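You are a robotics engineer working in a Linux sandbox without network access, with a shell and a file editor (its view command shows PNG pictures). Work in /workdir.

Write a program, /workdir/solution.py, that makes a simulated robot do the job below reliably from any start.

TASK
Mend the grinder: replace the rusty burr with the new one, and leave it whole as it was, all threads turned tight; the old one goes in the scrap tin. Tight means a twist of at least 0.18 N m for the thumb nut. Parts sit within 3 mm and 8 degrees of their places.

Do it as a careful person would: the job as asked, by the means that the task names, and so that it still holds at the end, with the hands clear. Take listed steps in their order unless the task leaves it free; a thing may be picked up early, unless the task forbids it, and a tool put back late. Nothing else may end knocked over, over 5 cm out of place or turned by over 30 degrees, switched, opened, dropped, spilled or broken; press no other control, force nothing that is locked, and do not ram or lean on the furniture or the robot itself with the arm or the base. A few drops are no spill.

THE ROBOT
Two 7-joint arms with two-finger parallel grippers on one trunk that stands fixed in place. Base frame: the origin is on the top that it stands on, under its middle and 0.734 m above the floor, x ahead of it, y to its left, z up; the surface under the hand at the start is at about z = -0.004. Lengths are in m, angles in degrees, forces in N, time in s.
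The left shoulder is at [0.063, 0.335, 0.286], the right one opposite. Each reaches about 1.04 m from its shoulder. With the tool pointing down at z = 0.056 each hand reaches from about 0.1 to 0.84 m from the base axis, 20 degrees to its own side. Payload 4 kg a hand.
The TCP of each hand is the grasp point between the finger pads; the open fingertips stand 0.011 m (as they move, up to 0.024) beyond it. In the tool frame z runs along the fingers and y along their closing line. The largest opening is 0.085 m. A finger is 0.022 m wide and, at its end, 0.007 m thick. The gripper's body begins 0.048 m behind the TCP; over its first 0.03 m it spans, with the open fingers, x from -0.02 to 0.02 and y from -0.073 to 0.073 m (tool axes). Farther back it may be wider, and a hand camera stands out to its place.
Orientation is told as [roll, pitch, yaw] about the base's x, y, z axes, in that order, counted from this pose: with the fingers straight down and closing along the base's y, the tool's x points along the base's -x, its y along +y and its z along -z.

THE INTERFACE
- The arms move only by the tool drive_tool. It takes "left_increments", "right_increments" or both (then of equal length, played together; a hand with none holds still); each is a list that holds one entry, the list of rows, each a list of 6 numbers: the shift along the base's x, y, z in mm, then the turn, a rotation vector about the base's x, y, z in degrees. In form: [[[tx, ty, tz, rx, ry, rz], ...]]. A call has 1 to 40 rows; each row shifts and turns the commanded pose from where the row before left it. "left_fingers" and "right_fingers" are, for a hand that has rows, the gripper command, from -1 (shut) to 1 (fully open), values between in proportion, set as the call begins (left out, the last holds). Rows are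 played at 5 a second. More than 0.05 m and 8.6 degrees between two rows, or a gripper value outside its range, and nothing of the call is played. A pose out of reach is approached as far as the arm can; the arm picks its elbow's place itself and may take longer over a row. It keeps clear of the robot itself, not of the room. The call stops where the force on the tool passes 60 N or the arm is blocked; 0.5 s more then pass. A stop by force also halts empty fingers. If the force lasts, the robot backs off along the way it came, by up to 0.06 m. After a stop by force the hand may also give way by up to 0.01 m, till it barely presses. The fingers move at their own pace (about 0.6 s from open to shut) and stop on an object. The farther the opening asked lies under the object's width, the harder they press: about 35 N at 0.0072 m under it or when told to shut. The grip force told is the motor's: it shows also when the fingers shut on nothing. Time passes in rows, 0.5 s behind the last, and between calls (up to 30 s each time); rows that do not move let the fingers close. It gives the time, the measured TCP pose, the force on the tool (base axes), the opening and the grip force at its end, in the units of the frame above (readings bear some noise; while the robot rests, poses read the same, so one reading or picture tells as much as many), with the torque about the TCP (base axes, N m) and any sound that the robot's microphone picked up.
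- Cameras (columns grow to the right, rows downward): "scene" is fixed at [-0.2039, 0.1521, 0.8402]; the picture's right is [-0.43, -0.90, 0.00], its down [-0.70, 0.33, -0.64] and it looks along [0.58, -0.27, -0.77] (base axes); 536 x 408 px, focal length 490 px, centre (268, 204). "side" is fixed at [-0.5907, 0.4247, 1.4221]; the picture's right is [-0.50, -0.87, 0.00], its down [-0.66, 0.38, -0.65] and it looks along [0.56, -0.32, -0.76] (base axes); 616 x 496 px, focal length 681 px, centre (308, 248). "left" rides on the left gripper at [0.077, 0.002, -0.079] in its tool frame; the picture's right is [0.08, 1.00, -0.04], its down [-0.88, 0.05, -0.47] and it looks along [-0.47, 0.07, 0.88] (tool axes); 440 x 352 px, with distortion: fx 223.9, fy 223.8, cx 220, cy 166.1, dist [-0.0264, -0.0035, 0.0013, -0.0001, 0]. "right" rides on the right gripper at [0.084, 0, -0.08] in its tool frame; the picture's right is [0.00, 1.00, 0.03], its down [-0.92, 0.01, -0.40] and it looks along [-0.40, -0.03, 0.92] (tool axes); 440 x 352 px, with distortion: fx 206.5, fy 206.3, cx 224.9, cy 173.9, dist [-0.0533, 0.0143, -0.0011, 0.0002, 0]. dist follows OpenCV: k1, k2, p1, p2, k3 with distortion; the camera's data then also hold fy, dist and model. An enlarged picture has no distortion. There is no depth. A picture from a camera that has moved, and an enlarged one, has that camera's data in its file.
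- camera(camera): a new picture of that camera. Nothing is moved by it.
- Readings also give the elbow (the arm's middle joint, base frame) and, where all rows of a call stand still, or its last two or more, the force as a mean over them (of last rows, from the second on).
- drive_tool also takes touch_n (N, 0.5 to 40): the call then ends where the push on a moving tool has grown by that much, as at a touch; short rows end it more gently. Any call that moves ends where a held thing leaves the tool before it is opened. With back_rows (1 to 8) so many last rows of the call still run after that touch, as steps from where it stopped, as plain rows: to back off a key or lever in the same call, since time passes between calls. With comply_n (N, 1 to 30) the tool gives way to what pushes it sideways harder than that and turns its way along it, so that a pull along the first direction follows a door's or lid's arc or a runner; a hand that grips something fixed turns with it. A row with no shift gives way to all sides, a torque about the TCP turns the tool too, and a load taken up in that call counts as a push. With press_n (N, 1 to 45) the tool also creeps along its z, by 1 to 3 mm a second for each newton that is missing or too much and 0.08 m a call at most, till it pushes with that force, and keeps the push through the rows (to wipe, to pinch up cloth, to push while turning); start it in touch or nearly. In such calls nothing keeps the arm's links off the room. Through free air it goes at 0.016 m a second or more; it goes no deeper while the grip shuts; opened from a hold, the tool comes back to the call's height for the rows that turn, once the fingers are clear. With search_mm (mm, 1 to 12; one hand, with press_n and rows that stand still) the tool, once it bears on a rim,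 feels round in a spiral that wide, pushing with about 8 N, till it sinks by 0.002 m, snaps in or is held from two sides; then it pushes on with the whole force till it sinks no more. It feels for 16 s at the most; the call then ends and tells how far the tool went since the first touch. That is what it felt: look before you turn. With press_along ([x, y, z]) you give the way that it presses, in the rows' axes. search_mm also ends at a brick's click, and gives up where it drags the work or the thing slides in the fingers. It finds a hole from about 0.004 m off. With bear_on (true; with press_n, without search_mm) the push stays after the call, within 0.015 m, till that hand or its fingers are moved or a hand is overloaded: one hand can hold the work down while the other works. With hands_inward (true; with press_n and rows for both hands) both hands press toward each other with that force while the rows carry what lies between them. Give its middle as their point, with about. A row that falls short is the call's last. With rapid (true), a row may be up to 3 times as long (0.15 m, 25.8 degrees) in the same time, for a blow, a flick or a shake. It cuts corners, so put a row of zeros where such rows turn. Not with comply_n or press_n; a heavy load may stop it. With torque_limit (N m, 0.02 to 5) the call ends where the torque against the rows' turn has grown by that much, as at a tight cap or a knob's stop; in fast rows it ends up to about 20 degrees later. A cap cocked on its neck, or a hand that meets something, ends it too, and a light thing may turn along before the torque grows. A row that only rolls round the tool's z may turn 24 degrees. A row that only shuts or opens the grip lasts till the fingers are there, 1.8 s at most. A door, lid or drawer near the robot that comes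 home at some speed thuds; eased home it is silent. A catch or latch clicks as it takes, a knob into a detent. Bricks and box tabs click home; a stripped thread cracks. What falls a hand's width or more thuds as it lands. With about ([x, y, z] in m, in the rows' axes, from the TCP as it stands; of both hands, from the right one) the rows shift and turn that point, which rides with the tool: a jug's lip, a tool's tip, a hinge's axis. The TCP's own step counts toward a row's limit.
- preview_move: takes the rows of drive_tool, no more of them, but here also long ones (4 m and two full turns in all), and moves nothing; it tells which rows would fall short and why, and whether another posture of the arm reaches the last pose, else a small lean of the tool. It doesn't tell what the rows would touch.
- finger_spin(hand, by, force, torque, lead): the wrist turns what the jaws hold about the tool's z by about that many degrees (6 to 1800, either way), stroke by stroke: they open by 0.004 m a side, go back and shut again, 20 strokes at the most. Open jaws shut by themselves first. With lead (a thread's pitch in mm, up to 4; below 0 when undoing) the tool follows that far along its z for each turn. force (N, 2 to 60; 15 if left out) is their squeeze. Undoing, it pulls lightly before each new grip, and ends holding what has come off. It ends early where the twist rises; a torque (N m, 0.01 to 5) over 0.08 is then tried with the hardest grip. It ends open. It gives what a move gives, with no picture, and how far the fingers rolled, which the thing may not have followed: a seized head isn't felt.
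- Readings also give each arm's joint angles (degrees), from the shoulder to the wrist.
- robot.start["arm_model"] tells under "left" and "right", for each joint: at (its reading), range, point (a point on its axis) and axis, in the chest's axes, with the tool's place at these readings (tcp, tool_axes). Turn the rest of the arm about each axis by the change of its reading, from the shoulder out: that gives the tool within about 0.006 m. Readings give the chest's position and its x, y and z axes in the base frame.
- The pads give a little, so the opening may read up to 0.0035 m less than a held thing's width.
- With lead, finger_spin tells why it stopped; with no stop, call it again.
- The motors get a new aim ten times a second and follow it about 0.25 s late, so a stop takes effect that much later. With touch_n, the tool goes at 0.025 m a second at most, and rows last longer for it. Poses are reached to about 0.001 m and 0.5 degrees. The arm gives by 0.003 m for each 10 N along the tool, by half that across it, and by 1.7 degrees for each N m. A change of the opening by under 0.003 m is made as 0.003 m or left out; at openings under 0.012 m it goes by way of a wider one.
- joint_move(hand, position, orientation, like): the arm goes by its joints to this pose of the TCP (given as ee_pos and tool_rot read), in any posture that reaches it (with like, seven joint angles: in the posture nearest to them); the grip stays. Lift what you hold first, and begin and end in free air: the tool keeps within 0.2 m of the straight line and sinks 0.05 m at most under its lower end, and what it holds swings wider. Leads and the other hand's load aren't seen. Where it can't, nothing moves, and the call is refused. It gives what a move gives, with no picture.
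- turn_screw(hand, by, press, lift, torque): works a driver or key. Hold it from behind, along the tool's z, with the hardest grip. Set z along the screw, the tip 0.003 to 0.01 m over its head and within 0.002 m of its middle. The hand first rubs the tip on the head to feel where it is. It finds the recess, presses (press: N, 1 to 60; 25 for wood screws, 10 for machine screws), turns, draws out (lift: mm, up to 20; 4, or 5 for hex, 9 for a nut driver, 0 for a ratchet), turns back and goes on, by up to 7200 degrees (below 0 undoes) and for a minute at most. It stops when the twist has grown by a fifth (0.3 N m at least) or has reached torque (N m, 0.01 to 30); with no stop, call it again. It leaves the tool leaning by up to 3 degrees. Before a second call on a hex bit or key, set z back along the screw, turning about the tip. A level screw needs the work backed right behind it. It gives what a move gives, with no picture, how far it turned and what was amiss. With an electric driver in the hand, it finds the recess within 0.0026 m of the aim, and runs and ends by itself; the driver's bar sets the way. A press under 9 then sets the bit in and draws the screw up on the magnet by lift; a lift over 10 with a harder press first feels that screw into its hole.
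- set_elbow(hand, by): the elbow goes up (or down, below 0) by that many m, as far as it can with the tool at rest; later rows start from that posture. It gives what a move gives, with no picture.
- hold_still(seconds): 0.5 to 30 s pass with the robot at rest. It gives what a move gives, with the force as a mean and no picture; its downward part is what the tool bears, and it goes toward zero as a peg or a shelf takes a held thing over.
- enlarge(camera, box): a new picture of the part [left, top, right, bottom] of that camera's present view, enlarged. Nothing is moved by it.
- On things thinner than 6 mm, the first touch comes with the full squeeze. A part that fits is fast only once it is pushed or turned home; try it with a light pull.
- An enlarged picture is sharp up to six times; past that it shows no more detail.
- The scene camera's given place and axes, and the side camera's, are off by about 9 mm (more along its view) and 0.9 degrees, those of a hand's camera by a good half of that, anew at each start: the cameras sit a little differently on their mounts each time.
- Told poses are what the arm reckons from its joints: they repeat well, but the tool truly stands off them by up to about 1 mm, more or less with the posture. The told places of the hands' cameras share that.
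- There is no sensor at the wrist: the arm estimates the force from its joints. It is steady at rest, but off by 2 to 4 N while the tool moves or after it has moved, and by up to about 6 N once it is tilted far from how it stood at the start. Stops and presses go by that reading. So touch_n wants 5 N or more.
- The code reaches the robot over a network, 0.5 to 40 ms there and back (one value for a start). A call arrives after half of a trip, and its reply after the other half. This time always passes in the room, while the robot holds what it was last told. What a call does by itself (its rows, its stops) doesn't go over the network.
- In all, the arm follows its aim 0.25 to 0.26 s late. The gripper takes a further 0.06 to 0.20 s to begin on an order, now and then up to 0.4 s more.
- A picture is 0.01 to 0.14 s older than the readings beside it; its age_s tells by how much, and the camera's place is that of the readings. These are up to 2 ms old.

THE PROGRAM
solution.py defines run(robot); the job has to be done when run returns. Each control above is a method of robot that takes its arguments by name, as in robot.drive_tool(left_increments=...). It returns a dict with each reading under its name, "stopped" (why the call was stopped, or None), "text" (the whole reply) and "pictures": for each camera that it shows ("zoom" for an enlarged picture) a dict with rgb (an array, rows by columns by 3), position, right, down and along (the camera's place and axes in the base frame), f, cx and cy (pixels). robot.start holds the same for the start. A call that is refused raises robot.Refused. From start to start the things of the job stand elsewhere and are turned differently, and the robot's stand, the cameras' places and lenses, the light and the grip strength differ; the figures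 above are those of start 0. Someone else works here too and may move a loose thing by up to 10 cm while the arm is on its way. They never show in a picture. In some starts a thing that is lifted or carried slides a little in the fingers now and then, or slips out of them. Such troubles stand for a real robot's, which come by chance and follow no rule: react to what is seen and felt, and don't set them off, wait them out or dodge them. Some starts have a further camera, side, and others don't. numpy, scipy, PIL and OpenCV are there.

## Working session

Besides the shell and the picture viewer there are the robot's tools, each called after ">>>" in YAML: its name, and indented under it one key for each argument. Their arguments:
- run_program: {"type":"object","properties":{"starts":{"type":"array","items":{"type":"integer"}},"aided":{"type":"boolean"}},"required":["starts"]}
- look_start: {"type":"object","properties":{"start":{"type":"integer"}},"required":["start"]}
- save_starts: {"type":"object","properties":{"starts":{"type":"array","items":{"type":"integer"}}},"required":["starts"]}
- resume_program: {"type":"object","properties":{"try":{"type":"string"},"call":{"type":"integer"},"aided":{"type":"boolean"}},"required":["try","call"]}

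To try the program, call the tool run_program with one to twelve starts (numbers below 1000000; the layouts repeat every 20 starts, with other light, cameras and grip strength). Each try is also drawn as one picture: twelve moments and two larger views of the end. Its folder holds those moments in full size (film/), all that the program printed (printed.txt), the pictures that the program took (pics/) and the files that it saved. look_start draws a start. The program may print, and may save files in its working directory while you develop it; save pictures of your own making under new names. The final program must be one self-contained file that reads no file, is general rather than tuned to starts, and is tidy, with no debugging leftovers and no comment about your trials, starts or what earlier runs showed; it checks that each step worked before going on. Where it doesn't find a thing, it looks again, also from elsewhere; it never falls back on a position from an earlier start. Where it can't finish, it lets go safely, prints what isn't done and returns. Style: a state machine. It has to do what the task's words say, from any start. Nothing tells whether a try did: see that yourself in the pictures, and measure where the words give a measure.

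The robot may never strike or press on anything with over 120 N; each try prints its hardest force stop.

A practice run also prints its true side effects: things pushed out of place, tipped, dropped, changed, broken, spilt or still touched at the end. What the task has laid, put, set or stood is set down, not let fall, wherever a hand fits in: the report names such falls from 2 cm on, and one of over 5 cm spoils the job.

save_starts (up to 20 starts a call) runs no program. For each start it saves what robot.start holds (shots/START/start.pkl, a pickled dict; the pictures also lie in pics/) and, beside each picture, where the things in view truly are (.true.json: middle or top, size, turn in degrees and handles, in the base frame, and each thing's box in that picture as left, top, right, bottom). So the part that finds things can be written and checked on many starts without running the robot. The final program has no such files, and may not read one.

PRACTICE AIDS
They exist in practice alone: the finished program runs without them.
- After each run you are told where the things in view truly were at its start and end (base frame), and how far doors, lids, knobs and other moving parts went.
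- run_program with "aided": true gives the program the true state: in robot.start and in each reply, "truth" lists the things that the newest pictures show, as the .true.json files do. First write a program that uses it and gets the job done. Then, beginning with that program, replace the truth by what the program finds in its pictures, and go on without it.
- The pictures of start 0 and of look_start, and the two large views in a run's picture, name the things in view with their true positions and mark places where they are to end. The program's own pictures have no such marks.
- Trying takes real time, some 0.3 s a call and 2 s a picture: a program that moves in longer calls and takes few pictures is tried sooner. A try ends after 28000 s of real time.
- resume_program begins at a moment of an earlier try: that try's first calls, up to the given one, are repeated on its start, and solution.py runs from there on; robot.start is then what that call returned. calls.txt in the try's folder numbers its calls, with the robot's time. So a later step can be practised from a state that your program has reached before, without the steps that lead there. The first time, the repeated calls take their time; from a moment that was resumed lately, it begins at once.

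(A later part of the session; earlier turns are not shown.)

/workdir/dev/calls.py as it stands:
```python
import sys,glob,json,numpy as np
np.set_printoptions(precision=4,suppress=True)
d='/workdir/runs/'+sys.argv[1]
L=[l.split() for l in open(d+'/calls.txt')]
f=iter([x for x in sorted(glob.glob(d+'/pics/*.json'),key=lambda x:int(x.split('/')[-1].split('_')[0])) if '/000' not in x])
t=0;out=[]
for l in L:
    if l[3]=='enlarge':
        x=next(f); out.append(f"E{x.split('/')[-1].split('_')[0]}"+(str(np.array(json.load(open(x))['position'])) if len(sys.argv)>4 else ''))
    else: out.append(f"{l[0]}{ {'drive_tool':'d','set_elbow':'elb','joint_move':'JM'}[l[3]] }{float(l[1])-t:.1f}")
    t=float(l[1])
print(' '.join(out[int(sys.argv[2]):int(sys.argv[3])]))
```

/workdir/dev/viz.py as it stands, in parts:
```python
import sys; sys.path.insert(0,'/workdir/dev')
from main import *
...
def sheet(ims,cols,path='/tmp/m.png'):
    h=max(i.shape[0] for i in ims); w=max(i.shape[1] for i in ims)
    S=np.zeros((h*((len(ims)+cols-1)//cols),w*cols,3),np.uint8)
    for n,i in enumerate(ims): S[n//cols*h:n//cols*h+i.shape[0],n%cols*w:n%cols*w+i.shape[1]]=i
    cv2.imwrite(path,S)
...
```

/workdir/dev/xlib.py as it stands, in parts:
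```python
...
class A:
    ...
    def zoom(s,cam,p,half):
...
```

>>> run_program:
  starts: [3140,3141,3142,3143,3144,3145,3146,3147,3148,3149,3150,3151]

```text
start 3140: the program ran to its end; ended at 818 s after 437 calls; force stops 0; side effects: none; picture: runs/051_start3140/film.png
truly, at the start (base frame, m): grinder base middle [0.201, -0.014, 0.088], turned -57.0 degrees; burr middle [0.248, 0.098, 0.015], turned -84.0 degrees; brass hopper middle [0.201, -0.014, 0.118], turned -57.0 degrees; grinder crank middle [0.223, -0.048, 0.173], turned -57.0 degrees; thumb nut middle [0.201, -0.014, 0.178], turned -57.0 degrees; rusty burr middle [0.201, -0.014, 0.098], turned -57.0 degrees; scrap top [0.273, -0.336, 0.0], turned -83.0 degrees; grinder leaflet middle [0.467, -0.178, 0.129], turned -80.0 degrees; scrap tin middle [0.273, -0.336, 0.008], turned -83.0 degrees
truly, at the end (base frame, m): grinder base middle [0.201, -0.015, 0.088], turned -57.0 degrees; burr middle [0.201, -0.015, 0.098], turned -83.0 degrees; brass hopper middle [0.201, -0.015, 0.118], turned -58.0 degrees; grinder crank middle [0.222, -0.049, 0.173], turned -59.0 degrees; thumb nut middle [0.201, -0.015, 0.178], turned -95.0 degrees; rusty burr middle [0.274, -0.335, 0.019], turned -57.0 degrees; scrap top [0.273, -0.336, 0.0], turned -83.0 degrees
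The thumb nut took a twist of 0.26 N m.
The grinder is mended.

start 3141: the program ran to its end; ended at 720 s after 408 calls; force stops 0; side effects: none; picture: runs/051_start3141/film.png
truly, at the start (base frame, m): grinder base middle [0.246, 0.026, 0.095], turned -131.0 degrees; burr middle [0.238, 0.226, 0.018], turned -54.0 degrees; brass hopper middle [0.246, 0.026, 0.127], turned -131.0 degrees; grinder crank middle [0.218, -0.006, 0.182], turned -131.0 degrees; thumb nut middle [0.246, 0.026, 0.191], turned -58.0 degrees; rusty burr middle [0.246, 0.026, 0.106], turned -131.0 degrees; scrap top [0.25, -0.194, 0.002], turned -60.0 degrees; grinder leaflet middle [0.52, 0.006, 0.131], turned -91.0 degrees
truly, at the end (base frame, m): grinder base middle [0.246, 0.025, 0.095], turned -130.0 degrees; burr middle [0.246, 0.025, 0.106], turned -55.0 degrees; brass hopper middle [0.247, 0.025, 0.127], turned -131.0 degrees; grinder crank middle [0.219, -0.006, 0.184], turned -132.0 degrees; thumb nut middle [0.246, 0.025, 0.19], turned -9.0 degrees; rusty burr middle [0.249, -0.194, 0.022], turned -145.0 degrees; scrap top [0.25, -0.194, 0.002], turned -60.0 degrees
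The thumb nut took a twist of 0.31 N m.
The grinder is mended.

start 3142: the program ran to its end; ended at 663 s after 370 calls; force stops 0; side effects: none; picture: runs/051_start3142/film.png
truly, at the start (base frame, m): grinder base middle [0.469, 0.017, 0.089], turned 111.0 degrees; burr middle [0.431, -0.191, 0.011], turned 81.0 degrees; brass hopper middle [0.469, 0.017, 0.12], turned 111.0 degrees; grinder crank middle [0.454, 0.056, 0.176], turned 111.0 degrees; thumb nut middle [0.469, 0.017, 0.185], turned -153.0 degrees; rusty burr middle [0.469, 0.017, 0.099], turned 111.0 degrees; scrap top [0.407, 0.19, -0.004], turned 79.0 degrees; grinder leaflet middle [0.207, -0.016, 0.124], turned 100.0 degrees; scrap tin middle [0.407, 0.19, 0.005], turned 79.0 degrees
truly, at the end (base frame, m): grinder base middle [0.469, 0.017, 0.089], turned 111.0 degrees; burr middle [0.469, 0.017, 0.099], turned -38.0 degrees; brass hopper middle [0.468, 0.016, 0.12], turned 111.0 degrees; grinder crank middle [0.454, 0.056, 0.178], turned 110.0 degrees; thumb nut middle [0.469, 0.017, 0.183], turned 127.0 degrees; rusty burr middle [0.405, 0.19, 0.016], turned 112.0 degrees; scrap top [0.407, 0.19, -0.004], turned 79.0 degrees
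The thumb nut took a twist of 0.36 N m.
The grinder is mended.

start 3143: the program ran to its end; ended at 712 s after 397 calls; force stops 0; side effects: none; picture: runs/051_start3143/film.png
truly, at the start (base frame, m): grinder base middle [0.603, 0.042, 0.087], turned 94.0 degrees; burr middle [0.478, -0.188, 0.011], turned 86.0 degrees; brass hopper middle [0.603, 0.042, 0.118], turned 94.0 degrees; grinder crank middle [0.601, 0.083, 0.172], turned 93.0 degrees; thumb nut middle [0.603, 0.042, 0.18], turned 107.0 degrees; rusty burr middle [0.603, 0.042, 0.097], turned 94.0 degrees; scrap top [0.429, 0.214, -0.004], turned 86.0 degrees; grinder leaflet middle [0.204, 0.016, 0.124], turned 89.0 degrees; scrap tin middle [0.429, 0.214, 0.005], turned 86.0 degrees
truly, at the end (base frame, m): grinder base middle [0.603, 0.042, 0.087], turned 94.0 degrees; burr middle [0.602, 0.042, 0.097], turned 115.0 degrees; brass hopper middle [0.602, 0.042, 0.118], turned 94.0 degrees; grinder crank middle [0.601, 0.083, 0.174], turned 92.0 degrees; thumb nut middle [0.603, 0.042, 0.179], turned 45.0 degrees; rusty burr middle [0.429, 0.214, 0.015], turned -132.0 degrees; scrap top [0.429, 0.214, -0.004], turned 86.0 degrees
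The thumb nut took a twist of 0.37 N m.
The grinder is mended.

start 3144: the program ran to its end; ended at 649 s after 360 calls; force stops 0; side effects: none; picture: runs/051_start3144/film.png
truly, at the start (base frame, m): grinder base middle [0.44, -0.045, 0.081], turned 62.0 degrees; burr middle [0.438, -0.225, 0.009], turned 78.0 degrees; brass hopper middle [0.44, -0.045, 0.111], turned 62.0 degrees; grinder crank middle [0.458, -0.01, 0.165], turned 62.0 degrees; thumb nut middle [0.44, -0.045, 0.17], turned 62.0 degrees; rusty burr middle [0.44, -0.045, 0.091], turned 62.0 degrees; scrap top [0.482, 0.235, -0.006], turned 92.0 degrees; scrap tin middle [0.482, 0.235, 0.003], turned 92.0 degrees; grinder leaflet middle [0.188, 0.025, 0.123], turned 79.0 degrees
truly, at the end (base frame, m): grinder base middle [0.439, -0.045, 0.081], turned 63.0 degrees; burr middle [0.439, -0.045, 0.091], turned 78.0 degrees; brass hopper middle [0.44, -0.045, 0.111], turned 63.0 degrees; grinder crank middle [0.458, -0.011, 0.164], turned 61.0 degrees; thumb nut middle [0.439, -0.045, 0.17], turned 51.0 degrees; rusty burr middle [0.481, 0.235, 0.013], turned -43.0 degrees; scrap top [0.482, 0.235, -0.006], turned 92.0 degrees
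The thumb nut took a twist of 0.34 N m.
The grinder is mended.

start 3145: the program ran to its end; ended at 775 s after 529 calls; force stops 0; side effects: none; picture: runs/051_start3145/film.png
truly, at the start (base frame, m): grinder base middle [0.055, 0.193, 0.088], turned -77.0 degrees; burr middle [0.163, 0.274, 0.013], turned -90.0 degrees; brass hopper middle [0.055, 0.193, 0.118], turned -77.0 degrees; grinder crank middle [0.064, 0.154, 0.173], turned -77.0 degrees; thumb nut middle [0.055, 0.193, 0.179], turned -77.0 degrees; rusty burr middle [0.055, 0.193, 0.097], turned -77.0 degrees; scrap top [0.147, -0.106, -0.002], turned -108.0 degrees; grinder leaflet middle [0.458, 0.008, 0.126], turned -87.0 degrees
truly, at the end (base frame, m): grinder base middle [0.055, 0.193, 0.088], turned -77.0 degrees; burr middle [0.055, 0.193, 0.097], turned -45.0 degrees; brass hopper middle [0.054, 0.193, 0.118], turned -76.0 degrees; grinder crank middle [0.062, 0.154, 0.173], turned -79.0 degrees; thumb nut middle [0.055, 0.193, 0.179], turned -97.0 degrees; rusty burr middle [0.147, -0.105, 0.017], turned -46.0 degrees; scrap top [0.147, -0.106, -0.002], turned -108.0 degrees
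The thumb nut took a twist of 0.30 N m.
The grinder is mended.

start 3146: the program ran to its end; ended at 773 s after 429 calls; force stops 0; side effects: none; picture: runs/051_start3146/film.png
truly, at the start (base frame, m): grinder base middle [0.211, -0.025, 0.087], turned 63.0 degrees; burr middle [0.114, -0.172, 0.013], turned 104.0 degrees; brass hopper middle [0.211, -0.025, 0.118], turned 63.0 degrees; grinder crank middle [0.23, 0.011, 0.173], turned 63.0 degrees; thumb nut middle [0.211, -0.025, 0.178], turned 63.0 degrees; rusty burr middle [0.211, -0.025, 0.097], turned 63.0 degrees; scrap top [0.022, 0.195, -0.002], turned 63.0 degrees
truly, at the end (base frame, m): grinder base middle [0.212, -0.027, 0.087], turned 64.0 degrees; burr middle [0.212, -0.026, 0.097], turned 104.0 degrees; brass hopper middle [0.212, -0.026, 0.118], turned 65.0 degrees; grinder crank middle [0.23, 0.009, 0.173], turned 62.0 degrees; thumb nut middle [0.212, -0.027, 0.178], turned -131.0 degrees; rusty burr middle [0.023, 0.196, 0.017], turned 64.0 degrees; scrap top [0.022, 0.195, -0.002], turned 63.0 degrees
The thumb nut took a twist of 0.34 N m.
The grinder is mended.

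start 3147: the program ran to its end; ended at 681 s after 375 calls; force stops 0; side effects: none; picture: runs/051_start3147/film.png
truly, at the start (base frame, m): grinder base middle [0.488, 0.008, 0.088], turned 118.0 degrees; burr middle [0.482, -0.125, 0.011], turned 87.0 degrees; brass hopper middle [0.488, 0.008, 0.119], turned 118.0 degrees; grinder crank middle [0.468, 0.045, 0.176], turned 118.0 degrees; thumb nut middle [0.488, 0.008, 0.182], turned 118.0 degrees; rusty burr middle [0.488, 0.008, 0.098], turned 118.0 degrees; scrap top [0.38, 0.268, -0.005], turned 89.0 degrees; grinder leaflet middle [0.196, -0.003, 0.124], turned 100.0 degrees; scrap tin middle [0.38, 0.268, 0.004], turned 89.0 degrees
truly, at the end (base frame, m): grinder base middle [0.487, 0.008, 0.088], turned 118.0 degrees; burr middle [0.487, 0.008, 0.098], turned -18.0 degrees; brass hopper middle [0.487, 0.008, 0.119], turned 116.0 degrees; grinder crank middle [0.47, 0.045, 0.176], turned 115.0 degrees; thumb nut middle [0.487, 0.008, 0.182], turned 163.0 degrees; rusty burr middle [0.38, 0.267, 0.015], turned 133.0 degrees; scrap top [0.38, 0.268, -0.005], turned 89.0 degrees
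The thumb nut took a twist of 0.37 N m.
The grinder is mended.

start 3148: the program ran to its end; ended at 665 s after 366 calls; force stops 0; side effects: none; picture: runs/051_start3148/film.png
truly, at the start (base frame, m): grinder base middle [0.35, -0.223, 0.089], turned 31.0 degrees; burr middle [0.262, -0.068, 0.015], turned 5.0 degrees; brass hopper middle [0.35, -0.223, 0.119], turned 31.0 degrees; grinder crank middle [0.385, -0.202, 0.171], turned 31.0 degrees; thumb nut middle [0.35, -0.223, 0.179], turned 92.0 degrees; rusty burr middle [0.35, -0.223, 0.098], turned 31.0 degrees; scrap top [0.73, -0.093, 0.001], turned 19.0 degrees; grinder leaflet middle [0.415, 0.194, 0.129], turned 15.0 degrees
truly, at the end (base frame, m): grinder base middle [0.35, -0.223, 0.089], turned 31.0 degrees; burr middle [0.35, -0.223, 0.098], turned 18.0 degrees; brass hopper middle [0.35, -0.223, 0.119], turned 29.0 degrees; grinder crank middle [0.385, -0.204, 0.173], turned 28.0 degrees; thumb nut middle [0.35, -0.222, 0.178], turned 56.0 degrees; rusty burr middle [0.73, -0.091, 0.019], turned 80.0 degrees; scrap top [0.73, -0.093, 0.001], turned 19.0 degrees
The thumb nut took a twist of 0.31 N m.
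The grinder is mended.

start 3149: the program ran to its end; ended at 787 s after 429 calls; force stops 0; side effects: none; picture: runs/051_start3149/film.png
truly, at the start (base frame, m): grinder base middle [0.483, 0.172, 0.092], turned 158.0 degrees; burr middle [0.669, 0.047, 0.014], turned 136.0 degrees; brass hopper middle [0.483, 0.172, 0.124], turned 158.0 degrees; grinder crank middle [0.444, 0.188, 0.179], turned 158.0 degrees; thumb nut middle [0.483, 0.172, 0.188], turned 5.0 degrees; rusty burr middle [0.483, 0.172, 0.102], turned 158.0 degrees; scrap top [0.216, 0.088, -0.001], turned -175.0 degrees; grinder leaflet middle [0.421, -0.209, 0.127], turned 167.0 degrees
truly, at the end (base frame, m): grinder base middle [0.484, 0.172, 0.092], turned 158.0 degrees; burr middle [0.484, 0.172, 0.102], turned -89.0 degrees; brass hopper middle [0.484, 0.172, 0.124], turned 157.0 degrees; grinder crank middle [0.445, 0.189, 0.181], turned 157.0 degrees; thumb nut middle [0.484, 0.172, 0.187], turned 64.0 degrees; rusty burr middle [0.216, 0.087, 0.019], turned 147.0 degrees; scrap top [0.216, 0.088, -0.001], turned -175.0 degrees
Setback: stopped in row 4 (left hand): the force on the tool changed by as much as was asked; the commanded pose now lies on the row's line, as far along as the tool got
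Setback: stopped in row 4 (left hand): the held thing left the tool; the commanded pose is now the measured one
Setback: stopped in row 2 (left hand): the held thing left the tool; the commanded pose is now the measured one
The thumb nut took a twist of 0.30 N m.
The grinder is mended.

start 3150: the program ran to its end; ended at 682 s after 380 calls; force stops 0; side effects: none; picture: runs/051_start3150/film.png
truly, at the start (base frame, m): grinder base middle [0.489, 0.054, 0.085], turned 153.0 degrees; burr middle [0.724, 0.053, 0.012], turned -157.0 degrees; brass hopper middle [0.489, 0.054, 0.115], turned 153.0 degrees; grinder crank middle [0.453, 0.073, 0.168], turned 153.0 degrees; thumb nut middle [0.489, 0.054, 0.176], turned -23.0 degrees; rusty burr middle [0.489, 0.054, 0.095], turned 153.0 degrees; scrap top [0.315, 0.108, -0.003], turned -177.0 degrees; scrap tin middle [0.315, 0.108, 0.005], turned -177.0 degrees; grinder leaflet middle [0.587, -0.21, 0.126], turned 159.0 degrees
truly, at the end (base frame, m): grinder base middle [0.489, 0.054, 0.085], turned 152.0 degrees; burr middle [0.489, 0.055, 0.095], turned 118.0 degrees; brass hopper middle [0.489, 0.055, 0.115], turned 150.0 degrees; grinder crank middle [0.455, 0.074, 0.17], turned 151.0 degrees; thumb nut middle [0.489, 0.054, 0.175], turned -175.0 degrees; rusty burr middle [0.315, 0.106, 0.016], turned -88.0 degrees; scrap top [0.315, 0.108, -0.003], turned -177.0 degrees
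The thumb nut took a twist of 0.33 N m.
The grinder is mended.

start 3151: the program ran to its end; ended at 737 s after 415 calls; force stops 0; side effects: none; picture: runs/051_start3151/film.png
truly, at the start (base frame, m): grinder base middle [0.235, -0.039, 0.094], turned -75.0 degrees; burr middle [0.179, 0.259, 0.017], turned -89.0 degrees; brass hopper middle [0.235, -0.039, 0.126], turned -75.0 degrees; grinder crank middle [0.246, -0.08, 0.18], turned -75.0 degrees; thumb nut middle [0.235, -0.039, 0.19], turned -87.0 degrees; rusty burr middle [0.235, -0.039, 0.104], turned -75.0 degrees; scrap top [0.165, -0.207, 0.001], turned -97.0 degrees; grinder leaflet middle [0.485, -0.001, 0.13], turned -109.0 degrees
truly, at the end (base frame, m): grinder base middle [0.234, -0.041, 0.094], turned -76.0 degrees; burr middle [0.234, -0.041, 0.104], turned -61.0 degrees; brass hopper middle [0.233, -0.041, 0.126], turned -76.0 degrees; grinder crank middle [0.242, -0.082, 0.182], turned -78.0 degrees; thumb nut middle [0.234, -0.041, 0.188], turned -167.0 degrees; rusty burr middle [0.165, -0.207, 0.021], turned -119.0 degrees; scrap top [0.165, -0.207, 0.001], turned -97.0 degrees
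The thumb nut took a twist of 0.32 N m.
The grinder is mended.
```

View /workdir/runs/051_start3149/film.png

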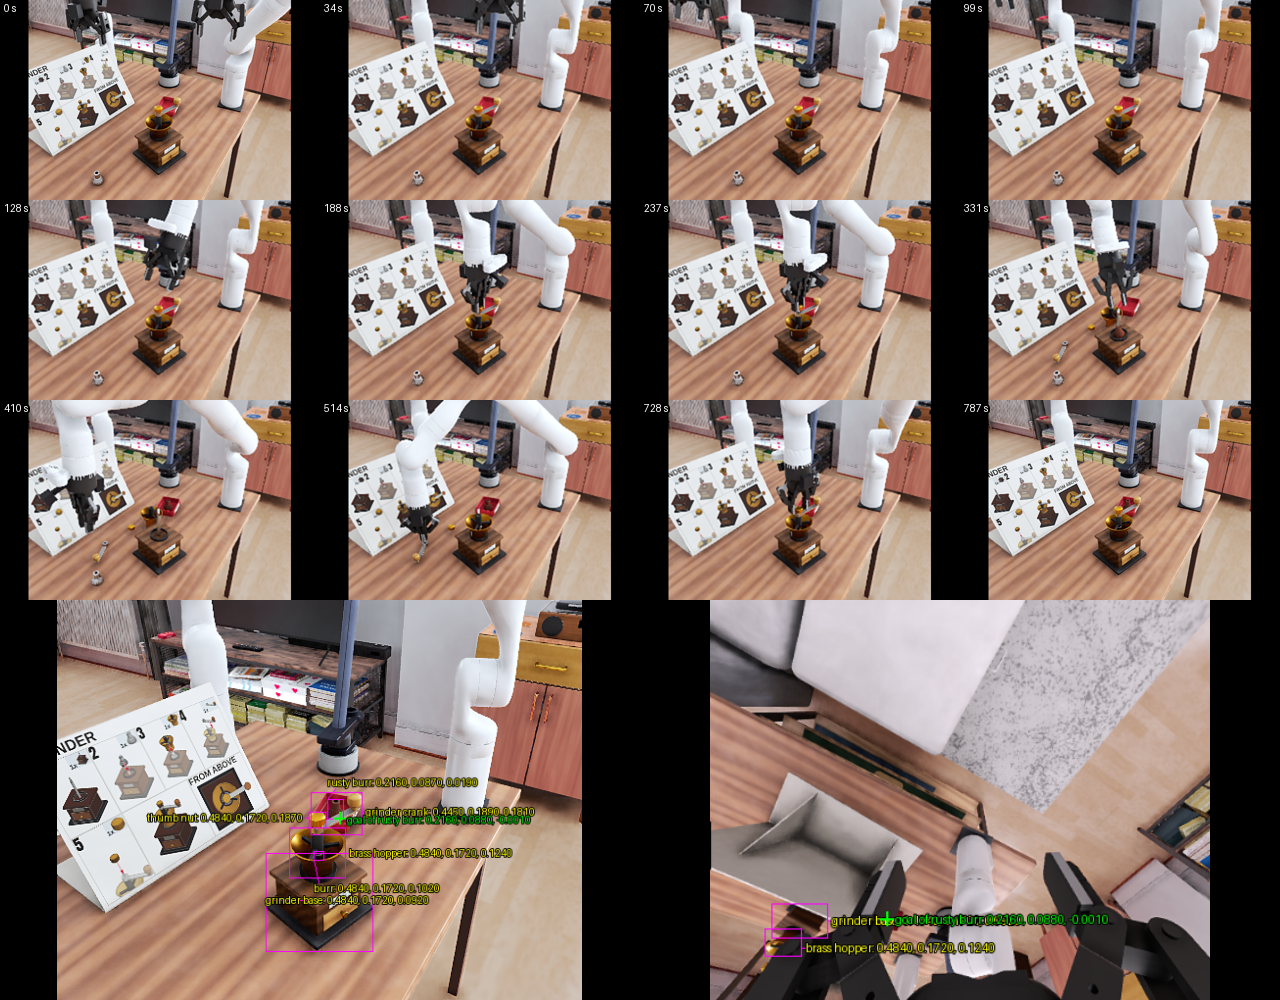

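```bash
cd /workdir && cp solution.py solution_051.py && cp -r src src_v9 && grep -nE "truth|open\(|pickle|import |_log|start [0-9]" solution.py; python -m pyflakes solution.py 2>&1 | head
```

```text
9:import contextlib
10:import itertools
11:from functools import cached_property
13:import cv2
14:import numpy as np
15:from scipy.ndimage import gaussian_filter
16:from scipy.optimize import least_squares
17:from scipy.spatial.transform import Rotation
python3.13: No module named pyflakes
```

>>> run_program:
  starts: [3152,3153,3154,3155,3156,3157,3158,3159,3165,3170,3177,3185]

```text
start 3152: the program ran to its end; ended at 658 s after 370 calls; force stops 0; side effects: none; picture: runs/052_start3152/film.png
truly, at the start (base frame, m): grinder base middle [0.188, -0.133, 0.093], turned -104.0 degrees; burr middle [0.193, 0.151, 0.018], turned -75.0 degrees; brass hopper middle [0.188, -0.133, 0.123], turned -104.0 degrees; grinder crank middle [0.178, -0.173, 0.177], turned -104.0 degrees; thumb nut middle [0.188, -0.133, 0.185], turned 68.0 degrees; rusty burr middle [0.188, -0.133, 0.102], turned -104.0 degrees; scrap top [0.226, -0.319, 0.002], turned -86.0 degrees; grinder leaflet middle [0.489, -0.087, 0.131], turned -76.0 degrees
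truly, at the end (base frame, m): grinder base middle [0.188, -0.132, 0.093], turned -104.0 degrees; burr middle [0.188, -0.133, 0.102], turned -45.0 degrees; brass hopper middle [0.188, -0.133, 0.123], turned -104.0 degrees; grinder crank middle [0.177, -0.171, 0.179], turned -106.0 degrees; thumb nut middle [0.188, -0.132, 0.184], turned 147.0 degrees; rusty burr middle [0.226, -0.319, 0.022], turned -133.0 degrees; scrap top [0.226, -0.319, 0.002], turned -86.0 degrees
The thumb nut took a twist of 0.30 N m.
The grinder is mended.

start 3153: the program ran to its end; ended at 762 s after 415 calls; force stops 0; side effects: none; picture: runs/052_start3153/film.png
truly, at the start (base frame, m): grinder base middle [0.263, 0.1, 0.091], turned -81.0 degrees; burr middle [0.187, 0.254, 0.016], turned -102.0 degrees; brass hopper middle [0.263, 0.1, 0.122], turned -81.0 degrees; grinder crank middle [0.27, 0.06, 0.177], turned -81.0 degrees; thumb nut middle [0.263, 0.1, 0.183], turned 84.0 degrees; rusty burr middle [0.263, 0.1, 0.101], turned -81.0 degrees; scrap top [0.213, -0.169, 0.001], turned -80.0 degrees; grinder leaflet middle [0.519, 0.039, 0.129], turned -93.0 degrees; scrap tin middle [0.213, -0.169, 0.009], turned -80.0 degrees
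truly, at the end (base frame, m): grinder base middle [0.264, 0.101, 0.091], turned -82.0 degrees; burr middle [0.264, 0.102, 0.101], turned -163.0 degrees; brass hopper middle [0.264, 0.102, 0.122], turned -82.0 degrees; grinder crank middle [0.269, 0.061, 0.177], turned -84.0 degrees; thumb nut middle [0.264, 0.101, 0.183], turned 136.0 degrees; rusty burr middle [0.212, -0.17, 0.02], turned -113.0 degrees; scrap top [0.213, -0.169, 0.001], turned -80.0 degrees
The thumb nut took a twist of 0.28 N m.
The grinder is mended.

start 3154: the program ran to its end; ended at 654 s after 372 calls; force stops 0; side effects: none; picture: runs/052_start3154/film.png
truly, at the start (base frame, m): grinder base middle [0.557, 0.024, 0.089], turned 86.0 degrees; burr middle [0.418, -0.26, 0.016], turned 69.0 degrees; brass hopper middle [0.557, 0.024, 0.119], turned 86.0 degrees; grinder crank middle [0.56, 0.063, 0.172], turned 86.0 degrees; thumb nut middle [0.557, 0.024, 0.178], turned -82.0 degrees; rusty burr middle [0.557, 0.024, 0.099], turned 86.0 degrees; scrap top [0.398, 0.195, 0.001], turned 92.0 degrees; grinder leaflet middle [0.217, 0.014, 0.13], turned 88.0 degrees; scrap tin middle [0.398, 0.195, 0.011], turned 92.0 degrees
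truly, at the end (base frame, m): grinder base middle [0.557, 0.024, 0.089], turned 86.0 degrees; burr middle [0.557, 0.024, 0.099], turned 49.0 degrees; brass hopper middle [0.557, 0.024, 0.119], turned 86.0 degrees; grinder crank middle [0.56, 0.063, 0.173], turned 85.0 degrees; thumb nut middle [0.557, 0.024, 0.178], turned 3.0 degrees; rusty burr middle [0.397, 0.195, 0.02], turned -5.0 degrees; scrap top [0.398, 0.195, 0.001], turned 92.0 degrees
The thumb nut took a twist of 0.35 N m.
The grinder is mended.

start 3155: the program ran to its end; ended at 777 s after 437 calls; force stops 0; side effects: none; picture: runs/052_start3155/film.png
truly, at the start (base frame, m): grinder base middle [0.229, -0.022, 0.086], turned -90.0 degrees; burr middle [0.186, 0.217, 0.013], turned -97.0 degrees; brass hopper middle [0.229, -0.022, 0.116], turned -90.0 degrees; grinder crank middle [0.229, -0.061, 0.17], turned -90.0 degrees; thumb nut middle [0.229, -0.022, 0.175], turned -90.0 degrees; rusty burr middle [0.229, -0.022, 0.096], turned -90.0 degrees; scrap top [0.168, -0.199, -0.002], turned -105.0 degrees; grinder leaflet middle [0.47, 0.069, 0.127], turned -97.0 degrees
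truly, at the end (base frame, m): grinder base middle [0.229, -0.021, 0.086], turned -90.0 degrees; burr middle [0.229, -0.022, 0.096], turned 22.0 degrees; brass hopper middle [0.229, -0.021, 0.116], turned -91.0 degrees; grinder crank middle [0.227, -0.061, 0.17], turned -92.0 degrees; thumb nut middle [0.229, -0.021, 0.175], turned 128.0 degrees; rusty burr middle [0.169, -0.2, 0.017], turned -150.0 degrees; scrap top [0.168, -0.199, -0.002], turned -105.0 degrees
The thumb nut took a twist of 0.29 N m.
The grinder is mended.

start 3156: the program ran to its end; ended at 786 s after 442 calls; force stops 0; side effects: none; picture: runs/052_start3156/film.png
truly, at the start (base frame, m): grinder base middle [0.169, -0.081, 0.086], turned -127.0 degrees; burr middle [0.201, 0.167, 0.013], turned -63.0 degrees; brass hopper middle [0.169, -0.081, 0.115], turned -127.0 degrees; grinder crank middle [0.145, -0.113, 0.169], turned -127.0 degrees; thumb nut middle [0.169, -0.081, 0.174], turned -127.0 degrees; rusty burr middle [0.169, -0.081, 0.095], turned -127.0 degrees; scrap top [0.186, -0.269, -0.002], turned -74.0 degrees; grinder leaflet middle [0.487, 0.024, 0.127], turned -106.0 degrees; scrap tin middle [0.186, -0.269, 0.008], turned -74.0 degrees
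truly, at the end (base frame, m): grinder base middle [0.168, -0.081, 0.086], turned -127.0 degrees; burr middle [0.168, -0.08, 0.095], turned -33.0 degrees; brass hopper middle [0.168, -0.081, 0.115], turned -128.0 degrees; grinder crank middle [0.143, -0.111, 0.169], turned -129.0 degrees; thumb nut middle [0.168, -0.081, 0.174], turned 131.0 degrees; rusty burr middle [0.186, -0.269, 0.017], turned -128.0 degrees; scrap top [0.186, -0.269, -0.002], turned -74.0 degrees
The thumb nut took a twist of 0.28 N m.
The grinder is mended.

start 3157: the program ran to its end; ended at 936 s after 530 calls; force stops 0; side effects: none; picture: runs/052_start3157/film.png
truly, at the start (base frame, m): grinder base middle [0.21, -0.077, 0.093], turned -97.0 degrees; burr middle [0.207, 0.181, 0.016], turned -76.0 degrees; brass hopper middle [0.21, -0.077, 0.125], turned -97.0 degrees; grinder crank middle [0.205, -0.119, 0.18], turned -97.0 degrees; thumb nut middle [0.21, -0.077, 0.189], turned -22.0 degrees; rusty burr middle [0.21, -0.077, 0.104], turned -97.0 degrees; scrap top [0.205, -0.25, 0.001], turned -78.0 degrees; grinder leaflet middle [0.427, 0.031, 0.129], turned -99.0 degrees
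truly, at the end (base frame, m): grinder base middle [0.211, -0.086, 0.093], turned -96.0 degrees; burr middle [0.211, -0.086, 0.104], turned 57.0 degrees; brass hopper middle [0.212, -0.086, 0.125], turned -95.0 degrees; grinder crank middle [0.206, -0.127, 0.182], turned -97.0 degrees; thumb nut middle [0.211, -0.086, 0.187], turned -56.0 degrees; rusty burr middle [0.205, -0.25, 0.021], turned -127.0 degrees; scrap top [0.205, -0.25, 0.001], turned -78.0 degrees
Setback: stopped in row 5 (right hand): the held thing left the tool; the commanded pose is now the measured one
Setback: the grinder has moved
The thumb nut took a twist of 0.40 N m.
The grinder is mended.

start 3158: the program ran to its end; ended at 838 s after 572 calls; force stops 0; side effects: none; picture: runs/052_start3158/film.png
truly, at the start (base frame, m): grinder base middle [0.054, -0.188, 0.081], turned -104.0 degrees; burr middle [0.234, 0.109, 0.009], turned -106.0 degrees; brass hopper middle [0.054, -0.188, 0.11], turned -104.0 degrees; grinder crank middle [0.044, -0.226, 0.162], turned -104.0 degrees; thumb nut middle [0.054, -0.188, 0.169], turned 168.0 degrees; rusty burr middle [0.054, -0.188, 0.09], turned -104.0 degrees; scrap top [0.222, -0.338, -0.006], turned -83.0 degrees; grinder leaflet middle [0.468, -0.098, 0.123], turned -107.0 degrees
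truly, at the end (base frame, m): grinder base middle [0.053, -0.189, 0.081], turned -104.0 degrees; burr middle [0.054, -0.189, 0.09], turned -106.0 degrees; brass hopper middle [0.053, -0.189, 0.11], turned -105.0 degrees; grinder crank middle [0.043, -0.226, 0.163], turned -106.0 degrees; thumb nut middle [0.053, -0.189, 0.168], turned 14.0 degrees; rusty burr middle [0.223, -0.338, 0.013], turned -119.0 degrees; scrap top [0.222, -0.338, -0.006], turned -83.0 degrees
The thumb nut took a twist of 0.36 N m.
The grinder is mended.

start 3159: the program ran to its end; ended at 726 s after 402 calls; force stops 0; side effects: none; picture: runs/052_start3159/film.png
truly, at the start (base frame, m): grinder base middle [0.204, -0.018, 0.091], turned -48.0 degrees; burr middle [0.181, 0.234, 0.015], turned -104.0 degrees; brass hopper middle [0.204, -0.018, 0.122], turned -48.0 degrees; grinder crank middle [0.231, -0.049, 0.179], turned -48.0 degrees; thumb nut middle [0.204, -0.018, 0.184], turned -48.0 degrees; rusty burr middle [0.204, -0.018, 0.101], turned -48.0 degrees; scrap top [0.166, -0.192, 0.0], turned -88.0 degrees; grinder leaflet middle [0.423, -0.035, 0.128], turned -91.0 degrees
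truly, at the end (base frame, m): grinder base middle [0.204, -0.019, 0.091], turned -48.0 degrees; burr middle [0.204, -0.019, 0.101], turned -164.0 degrees; brass hopper middle [0.204, -0.018, 0.122], turned -48.0 degrees; grinder crank middle [0.23, -0.05, 0.179], turned -50.0 degrees; thumb nut middle [0.204, -0.019, 0.184], turned -71.0 degrees; rusty burr middle [0.168, -0.192, 0.02], turned -75.0 degrees; scrap top [0.166, -0.192, 0.0], turned -88.0 degrees
The thumb nut took a twist of 0.36 N m.
The grinder is mended.

start 3165: the program ran to its end; ended at 878 s after 564 calls; force stops 0; side effects: none; picture: runs/052_start3165/film.png
truly, at the start (base frame, m): grinder base middle [0.055, 0.193, 0.088], turned -77.0 degrees; burr middle [0.163, 0.274, 0.013], turned -90.0 degrees; brass hopper middle [0.055, 0.193, 0.118], turned -77.0 degrees; grinder crank middle [0.064, 0.154, 0.173], turned -77.0 degrees; thumb nut middle [0.055, 0.193, 0.179], turned -77.0 degrees; rusty burr middle [0.055, 0.193, 0.097], turned -77.0 degrees; scrap top [0.147, -0.106, -0.002], turned -108.0 degrees; grinder leaflet middle [0.458, 0.008, 0.126], turned -87.0 degrees; scrap tin middle [0.147, -0.106, 0.008], turned -108.0 degrees
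truly, at the end (base frame, m): grinder base middle [0.055, 0.193, 0.088], turned -77.0 degrees; burr middle [0.055, 0.193, 0.097], turned -75.0 degrees; brass hopper middle [0.055, 0.193, 0.118], turned -78.0 degrees; grinder crank middle [0.063, 0.153, 0.173], turned -79.0 degrees; thumb nut middle [0.055, 0.193, 0.179], turned 84.0 degrees; rusty burr middle [0.148, -0.106, 0.017], turned -46.0 degrees; scrap top [0.147, -0.106, -0.002], turned -108.0 degrees
Setback: the hand did not follow
The thumb nut took a twist of 0.29 N m.
The grinder is mended.

start 3170: the program ran to its end; ended at 733 s after 402 calls; force stops 0; side effects: none; picture: runs/052_start3170/film.png
truly, at the start (base frame, m): grinder base middle [0.489, 0.054, 0.085], turned 153.0 degrees; burr middle [0.724, 0.053, 0.012], turned -157.0 degrees; brass hopper middle [0.489, 0.054, 0.115], turned 153.0 degrees; grinder crank middle [0.453, 0.073, 0.168], turned 153.0 degrees; thumb nut middle [0.489, 0.054, 0.176], turned -23.0 degrees; rusty burr middle [0.489, 0.054, 0.095], turned 153.0 degrees; scrap top [0.315, 0.108, -0.003], turned -177.0 degrees; grinder leaflet middle [0.587, -0.21, 0.126], turned 159.0 degrees
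truly, at the end (base frame, m): grinder base middle [0.489, 0.054, 0.085], turned 153.0 degrees; burr middle [0.489, 0.053, 0.095], turned 113.0 degrees; brass hopper middle [0.489, 0.053, 0.115], turned 151.0 degrees; grinder crank middle [0.454, 0.073, 0.17], turned 151.0 degrees; thumb nut middle [0.489, 0.054, 0.175], turned 157.0 degrees; rusty burr middle [0.314, 0.107, 0.016], turned -90.0 degrees; scrap top [0.315, 0.108, -0.003], turned -177.0 degrees
The thumb nut took a twist of 0.33 N m.
The grinder is mended.

start 3177: the program ran to its end; ended at 782 s after 436 calls; force stops 0; side effects: none; picture: runs/052_start3177/film.png
truly, at the start (base frame, m): grinder base middle [0.21, -0.077, 0.093], turned -97.0 degrees; burr middle [0.207, 0.181, 0.016], turned -76.0 degrees; brass hopper middle [0.21, -0.077, 0.125], turned -97.0 degrees; grinder crank middle [0.205, -0.119, 0.18], turned -97.0 degrees; thumb nut middle [0.21, -0.077, 0.189], turned -22.0 degrees; rusty burr middle [0.21, -0.077, 0.104], turned -97.0 degrees; scrap top [0.205, -0.25, 0.001], turned -78.0 degrees; grinder leaflet middle [0.427, 0.031, 0.129], turned -99.0 degrees; scrap tin middle [0.205, -0.25, 0.01], turned -78.0 degrees
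truly, at the end (base frame, m): grinder base middle [0.21, -0.077, 0.093], turned -97.0 degrees; burr middle [0.21, -0.077, 0.104], turned 58.0 degrees; brass hopper middle [0.21, -0.077, 0.125], turned -97.0 degrees; grinder crank middle [0.204, -0.118, 0.182], turned -98.0 degrees; thumb nut middle [0.21, -0.077, 0.187], turned -78.0 degrees; rusty burr middle [0.204, -0.249, 0.021], turned -126.0 degrees; scrap top [0.205, -0.25, 0.001], turned -78.0 degrees
Setback: stopped in row 6 (right hand): the held thing left the tool; the commanded pose is now the measured one
The thumb nut took a twist of 0.32 N m.
The grinder is mended.

start 3185: the program ran to its end; ended at 812 s after 547 calls; force stops 0; side effects: none; picture: runs/052_start3185/film.png
truly, at the start (base frame, m): grinder base middle [0.055, 0.193, 0.088], turned -77.0 degrees; burr middle [0.163, 0.274, 0.013], turned -90.0 degrees; brass hopper middle [0.055, 0.193, 0.118], turned -77.0 degrees; grinder crank middle [0.064, 0.154, 0.173], turned -77.0 degrees; thumb nut middle [0.055, 0.193, 0.179], turned -77.0 degrees; rusty burr middle [0.055, 0.193, 0.097], turned -77.0 degrees; scrap top [0.147, -0.106, -0.002], turned -108.0 degrees; grinder leaflet middle [0.458, 0.008, 0.126], turned -87.0 degrees; scrap tin middle [0.147, -0.106, 0.008], turned -108.0 degrees
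truly, at the end (base frame, m): grinder base middle [0.055, 0.193, 0.088], turned -77.0 degrees; burr middle [0.055, 0.193, 0.097], turned -45.0 degrees; brass hopper middle [0.055, 0.193, 0.118], turned -78.0 degrees; grinder crank middle [0.063, 0.154, 0.173], turned -78.0 degrees; thumb nut middle [0.055, 0.193, 0.179], turned -173.0 degrees; rusty burr middle [0.147, -0.106, 0.017], turned -47.0 degrees; scrap top [0.147, -0.106, -0.002], turned -108.0 degrees
The thumb nut took a twist of 0.30 N m.
The grinder is mended.
```

View /workdir/runs/052_start3157/film.png

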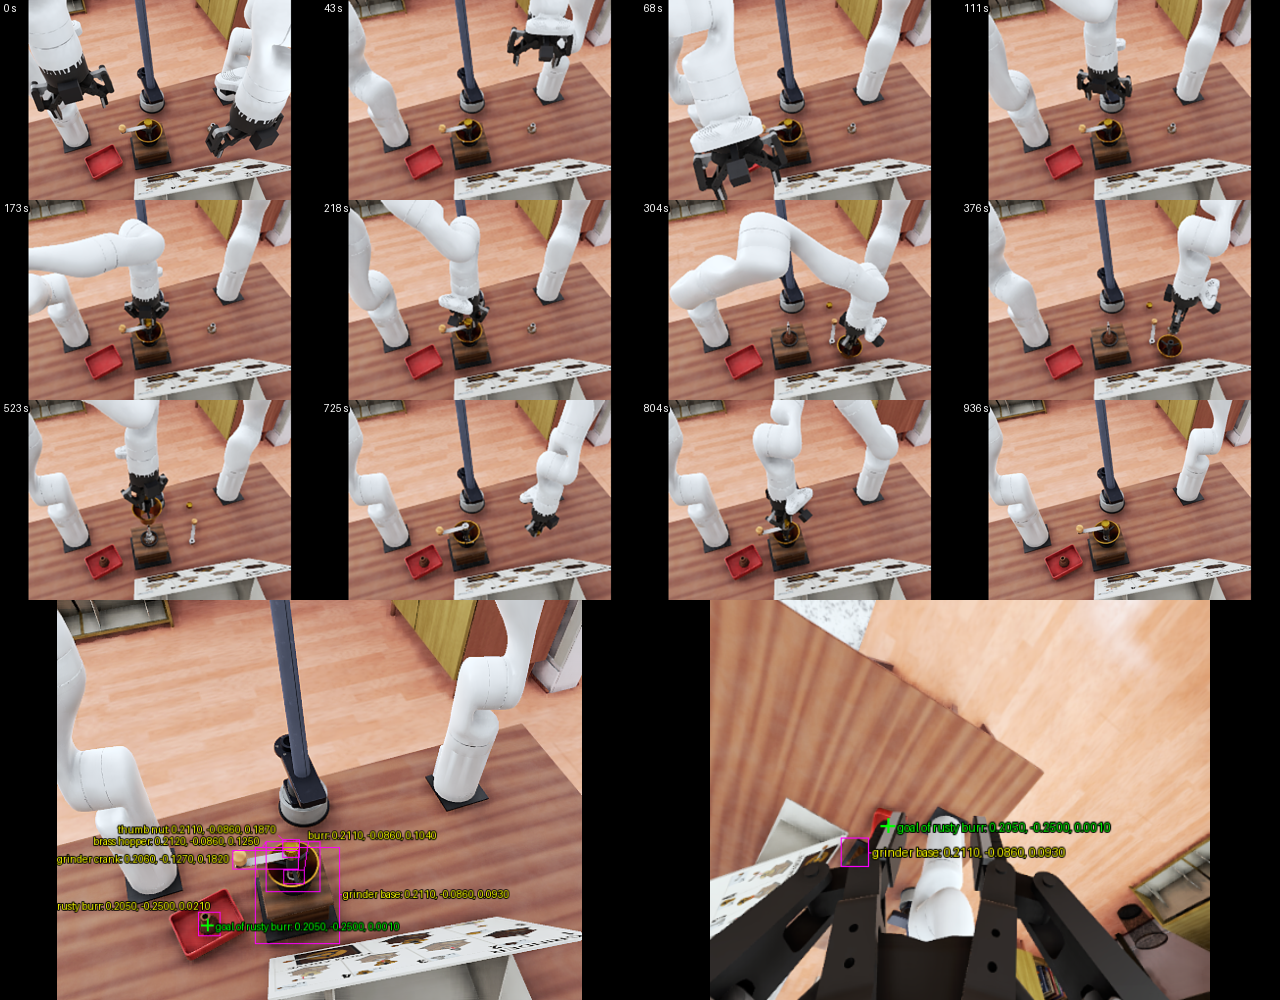

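```bash
cd /workdir && cmp solution.py runs/052_start3157/solution.py && cmp solution.py solution_051.py && echo same; cd dev && python calls.py 052_start3157 0 420; cat > /tmp/c.py <<'E'
import sys; sys.path.insert(0,'/workdir/dev')
from viz import *
F=sorted(glob.glob('/workdir/runs/052_start3157/pics/*zoom.png'),key=lambda p:int(p.split('/')[-1].split('_')[0]))
ims=[]
for f in F[17:73]:
    im=cv2.resize(cv2.imread(f),(220,176),interpolation=cv2.INTER_AREA); cv2.putText(im,f.split('/')[-1][:3],(4,16),0,.5,(255,255,0),2); ims.append(im)
sheet(ims,8); print(len(F))
E
python /tmp/c.py
```

```text
same
1d1.2 2d1.4 3JM7.6 4d0.7 5d1.5 6JM8.0 7d2.1 8d2.1 9d2.2 10d1.9 11d1.9 E015 E016 14d1.6 15d1.5 E020 E021 18d1.9 19d1.9 20d1.8 21d1.7 E027 E028 24d2.2 25d2.1 26d2.1 27d2.1 28d2.2 29d1.9 30d1.9 31d1.9 32d2.2 33d2.1 34d2.1 35d1.9 36d2.0 E047 E048 39d1.5 40d1.6 E051 E052 43d2.0 44d1.9 45d1.7 46d1.7 E059 E060 49d11.4 50d1.5 51d1.6 E065 53d3.9 E068 55d3.9 E070 57d4.0 E073 59d2.0 E075 E076 E078 E079 64d3.1 65d6.9 E083 E084 68d1.2 69d3.1 70d1.1 71d3.3 72d1.3 73d3.3 74d1.1 75d1.2 76d3.4 77d1.6 78d3.2 79d1.2 80d1.1 81d3.3 82d1.3 83d3.3 84d1.1 85d1.1 86d3.3 87d1.3 88d3.3 89d1.1 90d1.1 91d3.3 92d1.3 93d3.3 94d1.2 95d1.1 96d3.3 97d1.5 98d3.3 99d1.2 100d1.1 101d3.4 102d1.1 103d3.3 104d1.1 105d1.2 106d3.2 107d1.8 108d3.4 109d1.1 110d1.1 111d3.4 112d0.9 113d3.3 114d1.2 115d1.1 116d3.3 117d1.1 118d3.3 119d1.1 120d0.9 121d2.0 122d1.5 E150 124d5.1 E152 126d2.3 127d2.6 128d1.1 129d1.9 E158 131d1.0 132d4.3 E161 E162 135d1.4 136d3.1 137d1.0 138d2.5 E168 140d6.3 E170 142d2.8 143d2.4 144d0.9 145d2.0 E176 147d1.1 148d4.0 E179 E180 151d1.7 152d4.3 153d1.1 154d5.8 E186 156d5.0 E188 158d3.1 159d2.4 160d1.0 161d1.9 E194 163d2.9 164d2.1 165d2.2 166d2.1 167d2.1 168d1.9 169d2.0 170d1.9 171d0.7 172d2.2 173d2.1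 174d2.1 175d2.1 176d2.2 177d2.1 178d2.1 179d1.9 E214 181d3.9 E216 183d4.0 E218 185d4.1 E220 187d1.9 E223 189d1.7 190d3.3 E226 192d3.9 E228 194d5.4 E230 196d3.5 E232 198d1.8 E235 200d4.7 201d2.1 202d2.2 203d2.1 204d2.1 205elb2.9 206d1.9 E243 E244 209d1.3 210d4.3 211d1.3 212d5.8 E250 214d2.4 215d1.9 216d1.8 E254 218d2.0 E256 220d2.4 221d2.8 222d1.1 223d1.9 E262 E263 226d2.4 227d2.2 228d2.1 229d2.1 230d2.1 231d2.0 232d1.9 233d1.9 234d1.9 235d0.8 236d2.3 237d2.1 238d2.1 239d2.1 240d1.9 241d2.0 242d1.9 243d1.9 244d1.9 E284 246d1.2 247d3.1 248d1.0 249d2.5 E290 251elb2.5 252d1.9 253d1.9 254d1.9 255elb2.6 256d1.9 257d1.9 E298 259d1.5 260d1.1 E301 262d1.6 263d8.5 264d1.1 265d2.4 E307 267d0.9 268d2.0 269d1.9 270d1.7 E312 272d1.8 273d3.2 274d0.9 275d2.5 E317 277d2.9 278d2.0 279d1.9 E321 281d1.5 282d1.1 E325 284d2.3 285d8.5 286d0.9 287d2.3 E330 289d1.3 290d2.2 291d2.2 292d2.1 293d2.1 294d1.9 295d2.0 E339 297d1.6 298d3.1 299d1.1 300d2.5 E344 302d6.3 E346 304d1.7 305d1.1 E349 307d1.9 308d2.9 309d1.1 310d2.0 E354 312d1.3 313d4.3 E358 315d1.2 316d3.2 317d1.1 318d2.6 E363 320d2.5 321d2.1 322d1.4 323d0.9 324d1.2 325d1.5 326d3.1 E371 E372 329d3.2 E374 E375 332d5.1 E377 E378 E379 336d5.4 E382 E383 339d1.6 340d1.5 E386 E387 E388 344d2.7 345d1.9 346d1.9 347d1.9 348d2.0 349d1.9 350d1.1 351d2.4 352d2.2 353d2.1 354d2.1 355d2.1 356d2.2 357d2.1 358d1.9 359d1.9 360d1.9 E407 362d10.2 363d2.4 E410 E411 366d1.6 367d3.2 368d0.9 369d2.5 370d10.6 371d2.0 372d1.9 373d1.9 374elb1.9 375d1.9 E423 377d2.5 378d2.4 379d0.9 380d1.9 E428 E429 383d1.3 384d2.0 385d1.9 386d1.9 387d1.9 E435 E436 390d1.6 391d3.1 392d0.9 393d2.6 E441 395d2.4 396d2.1 397d2.1 398d2.2 399d2.1 400d1.9 E449 E450 403d1.5 404d1.1 E453 406d4.7 407d1.7 408d1.7 E457 410d2.5 411d2.2 412d0.9 413d1.9 E462 E463 416d1.3 417d1.9 E466 E467 420d1.7
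115
```

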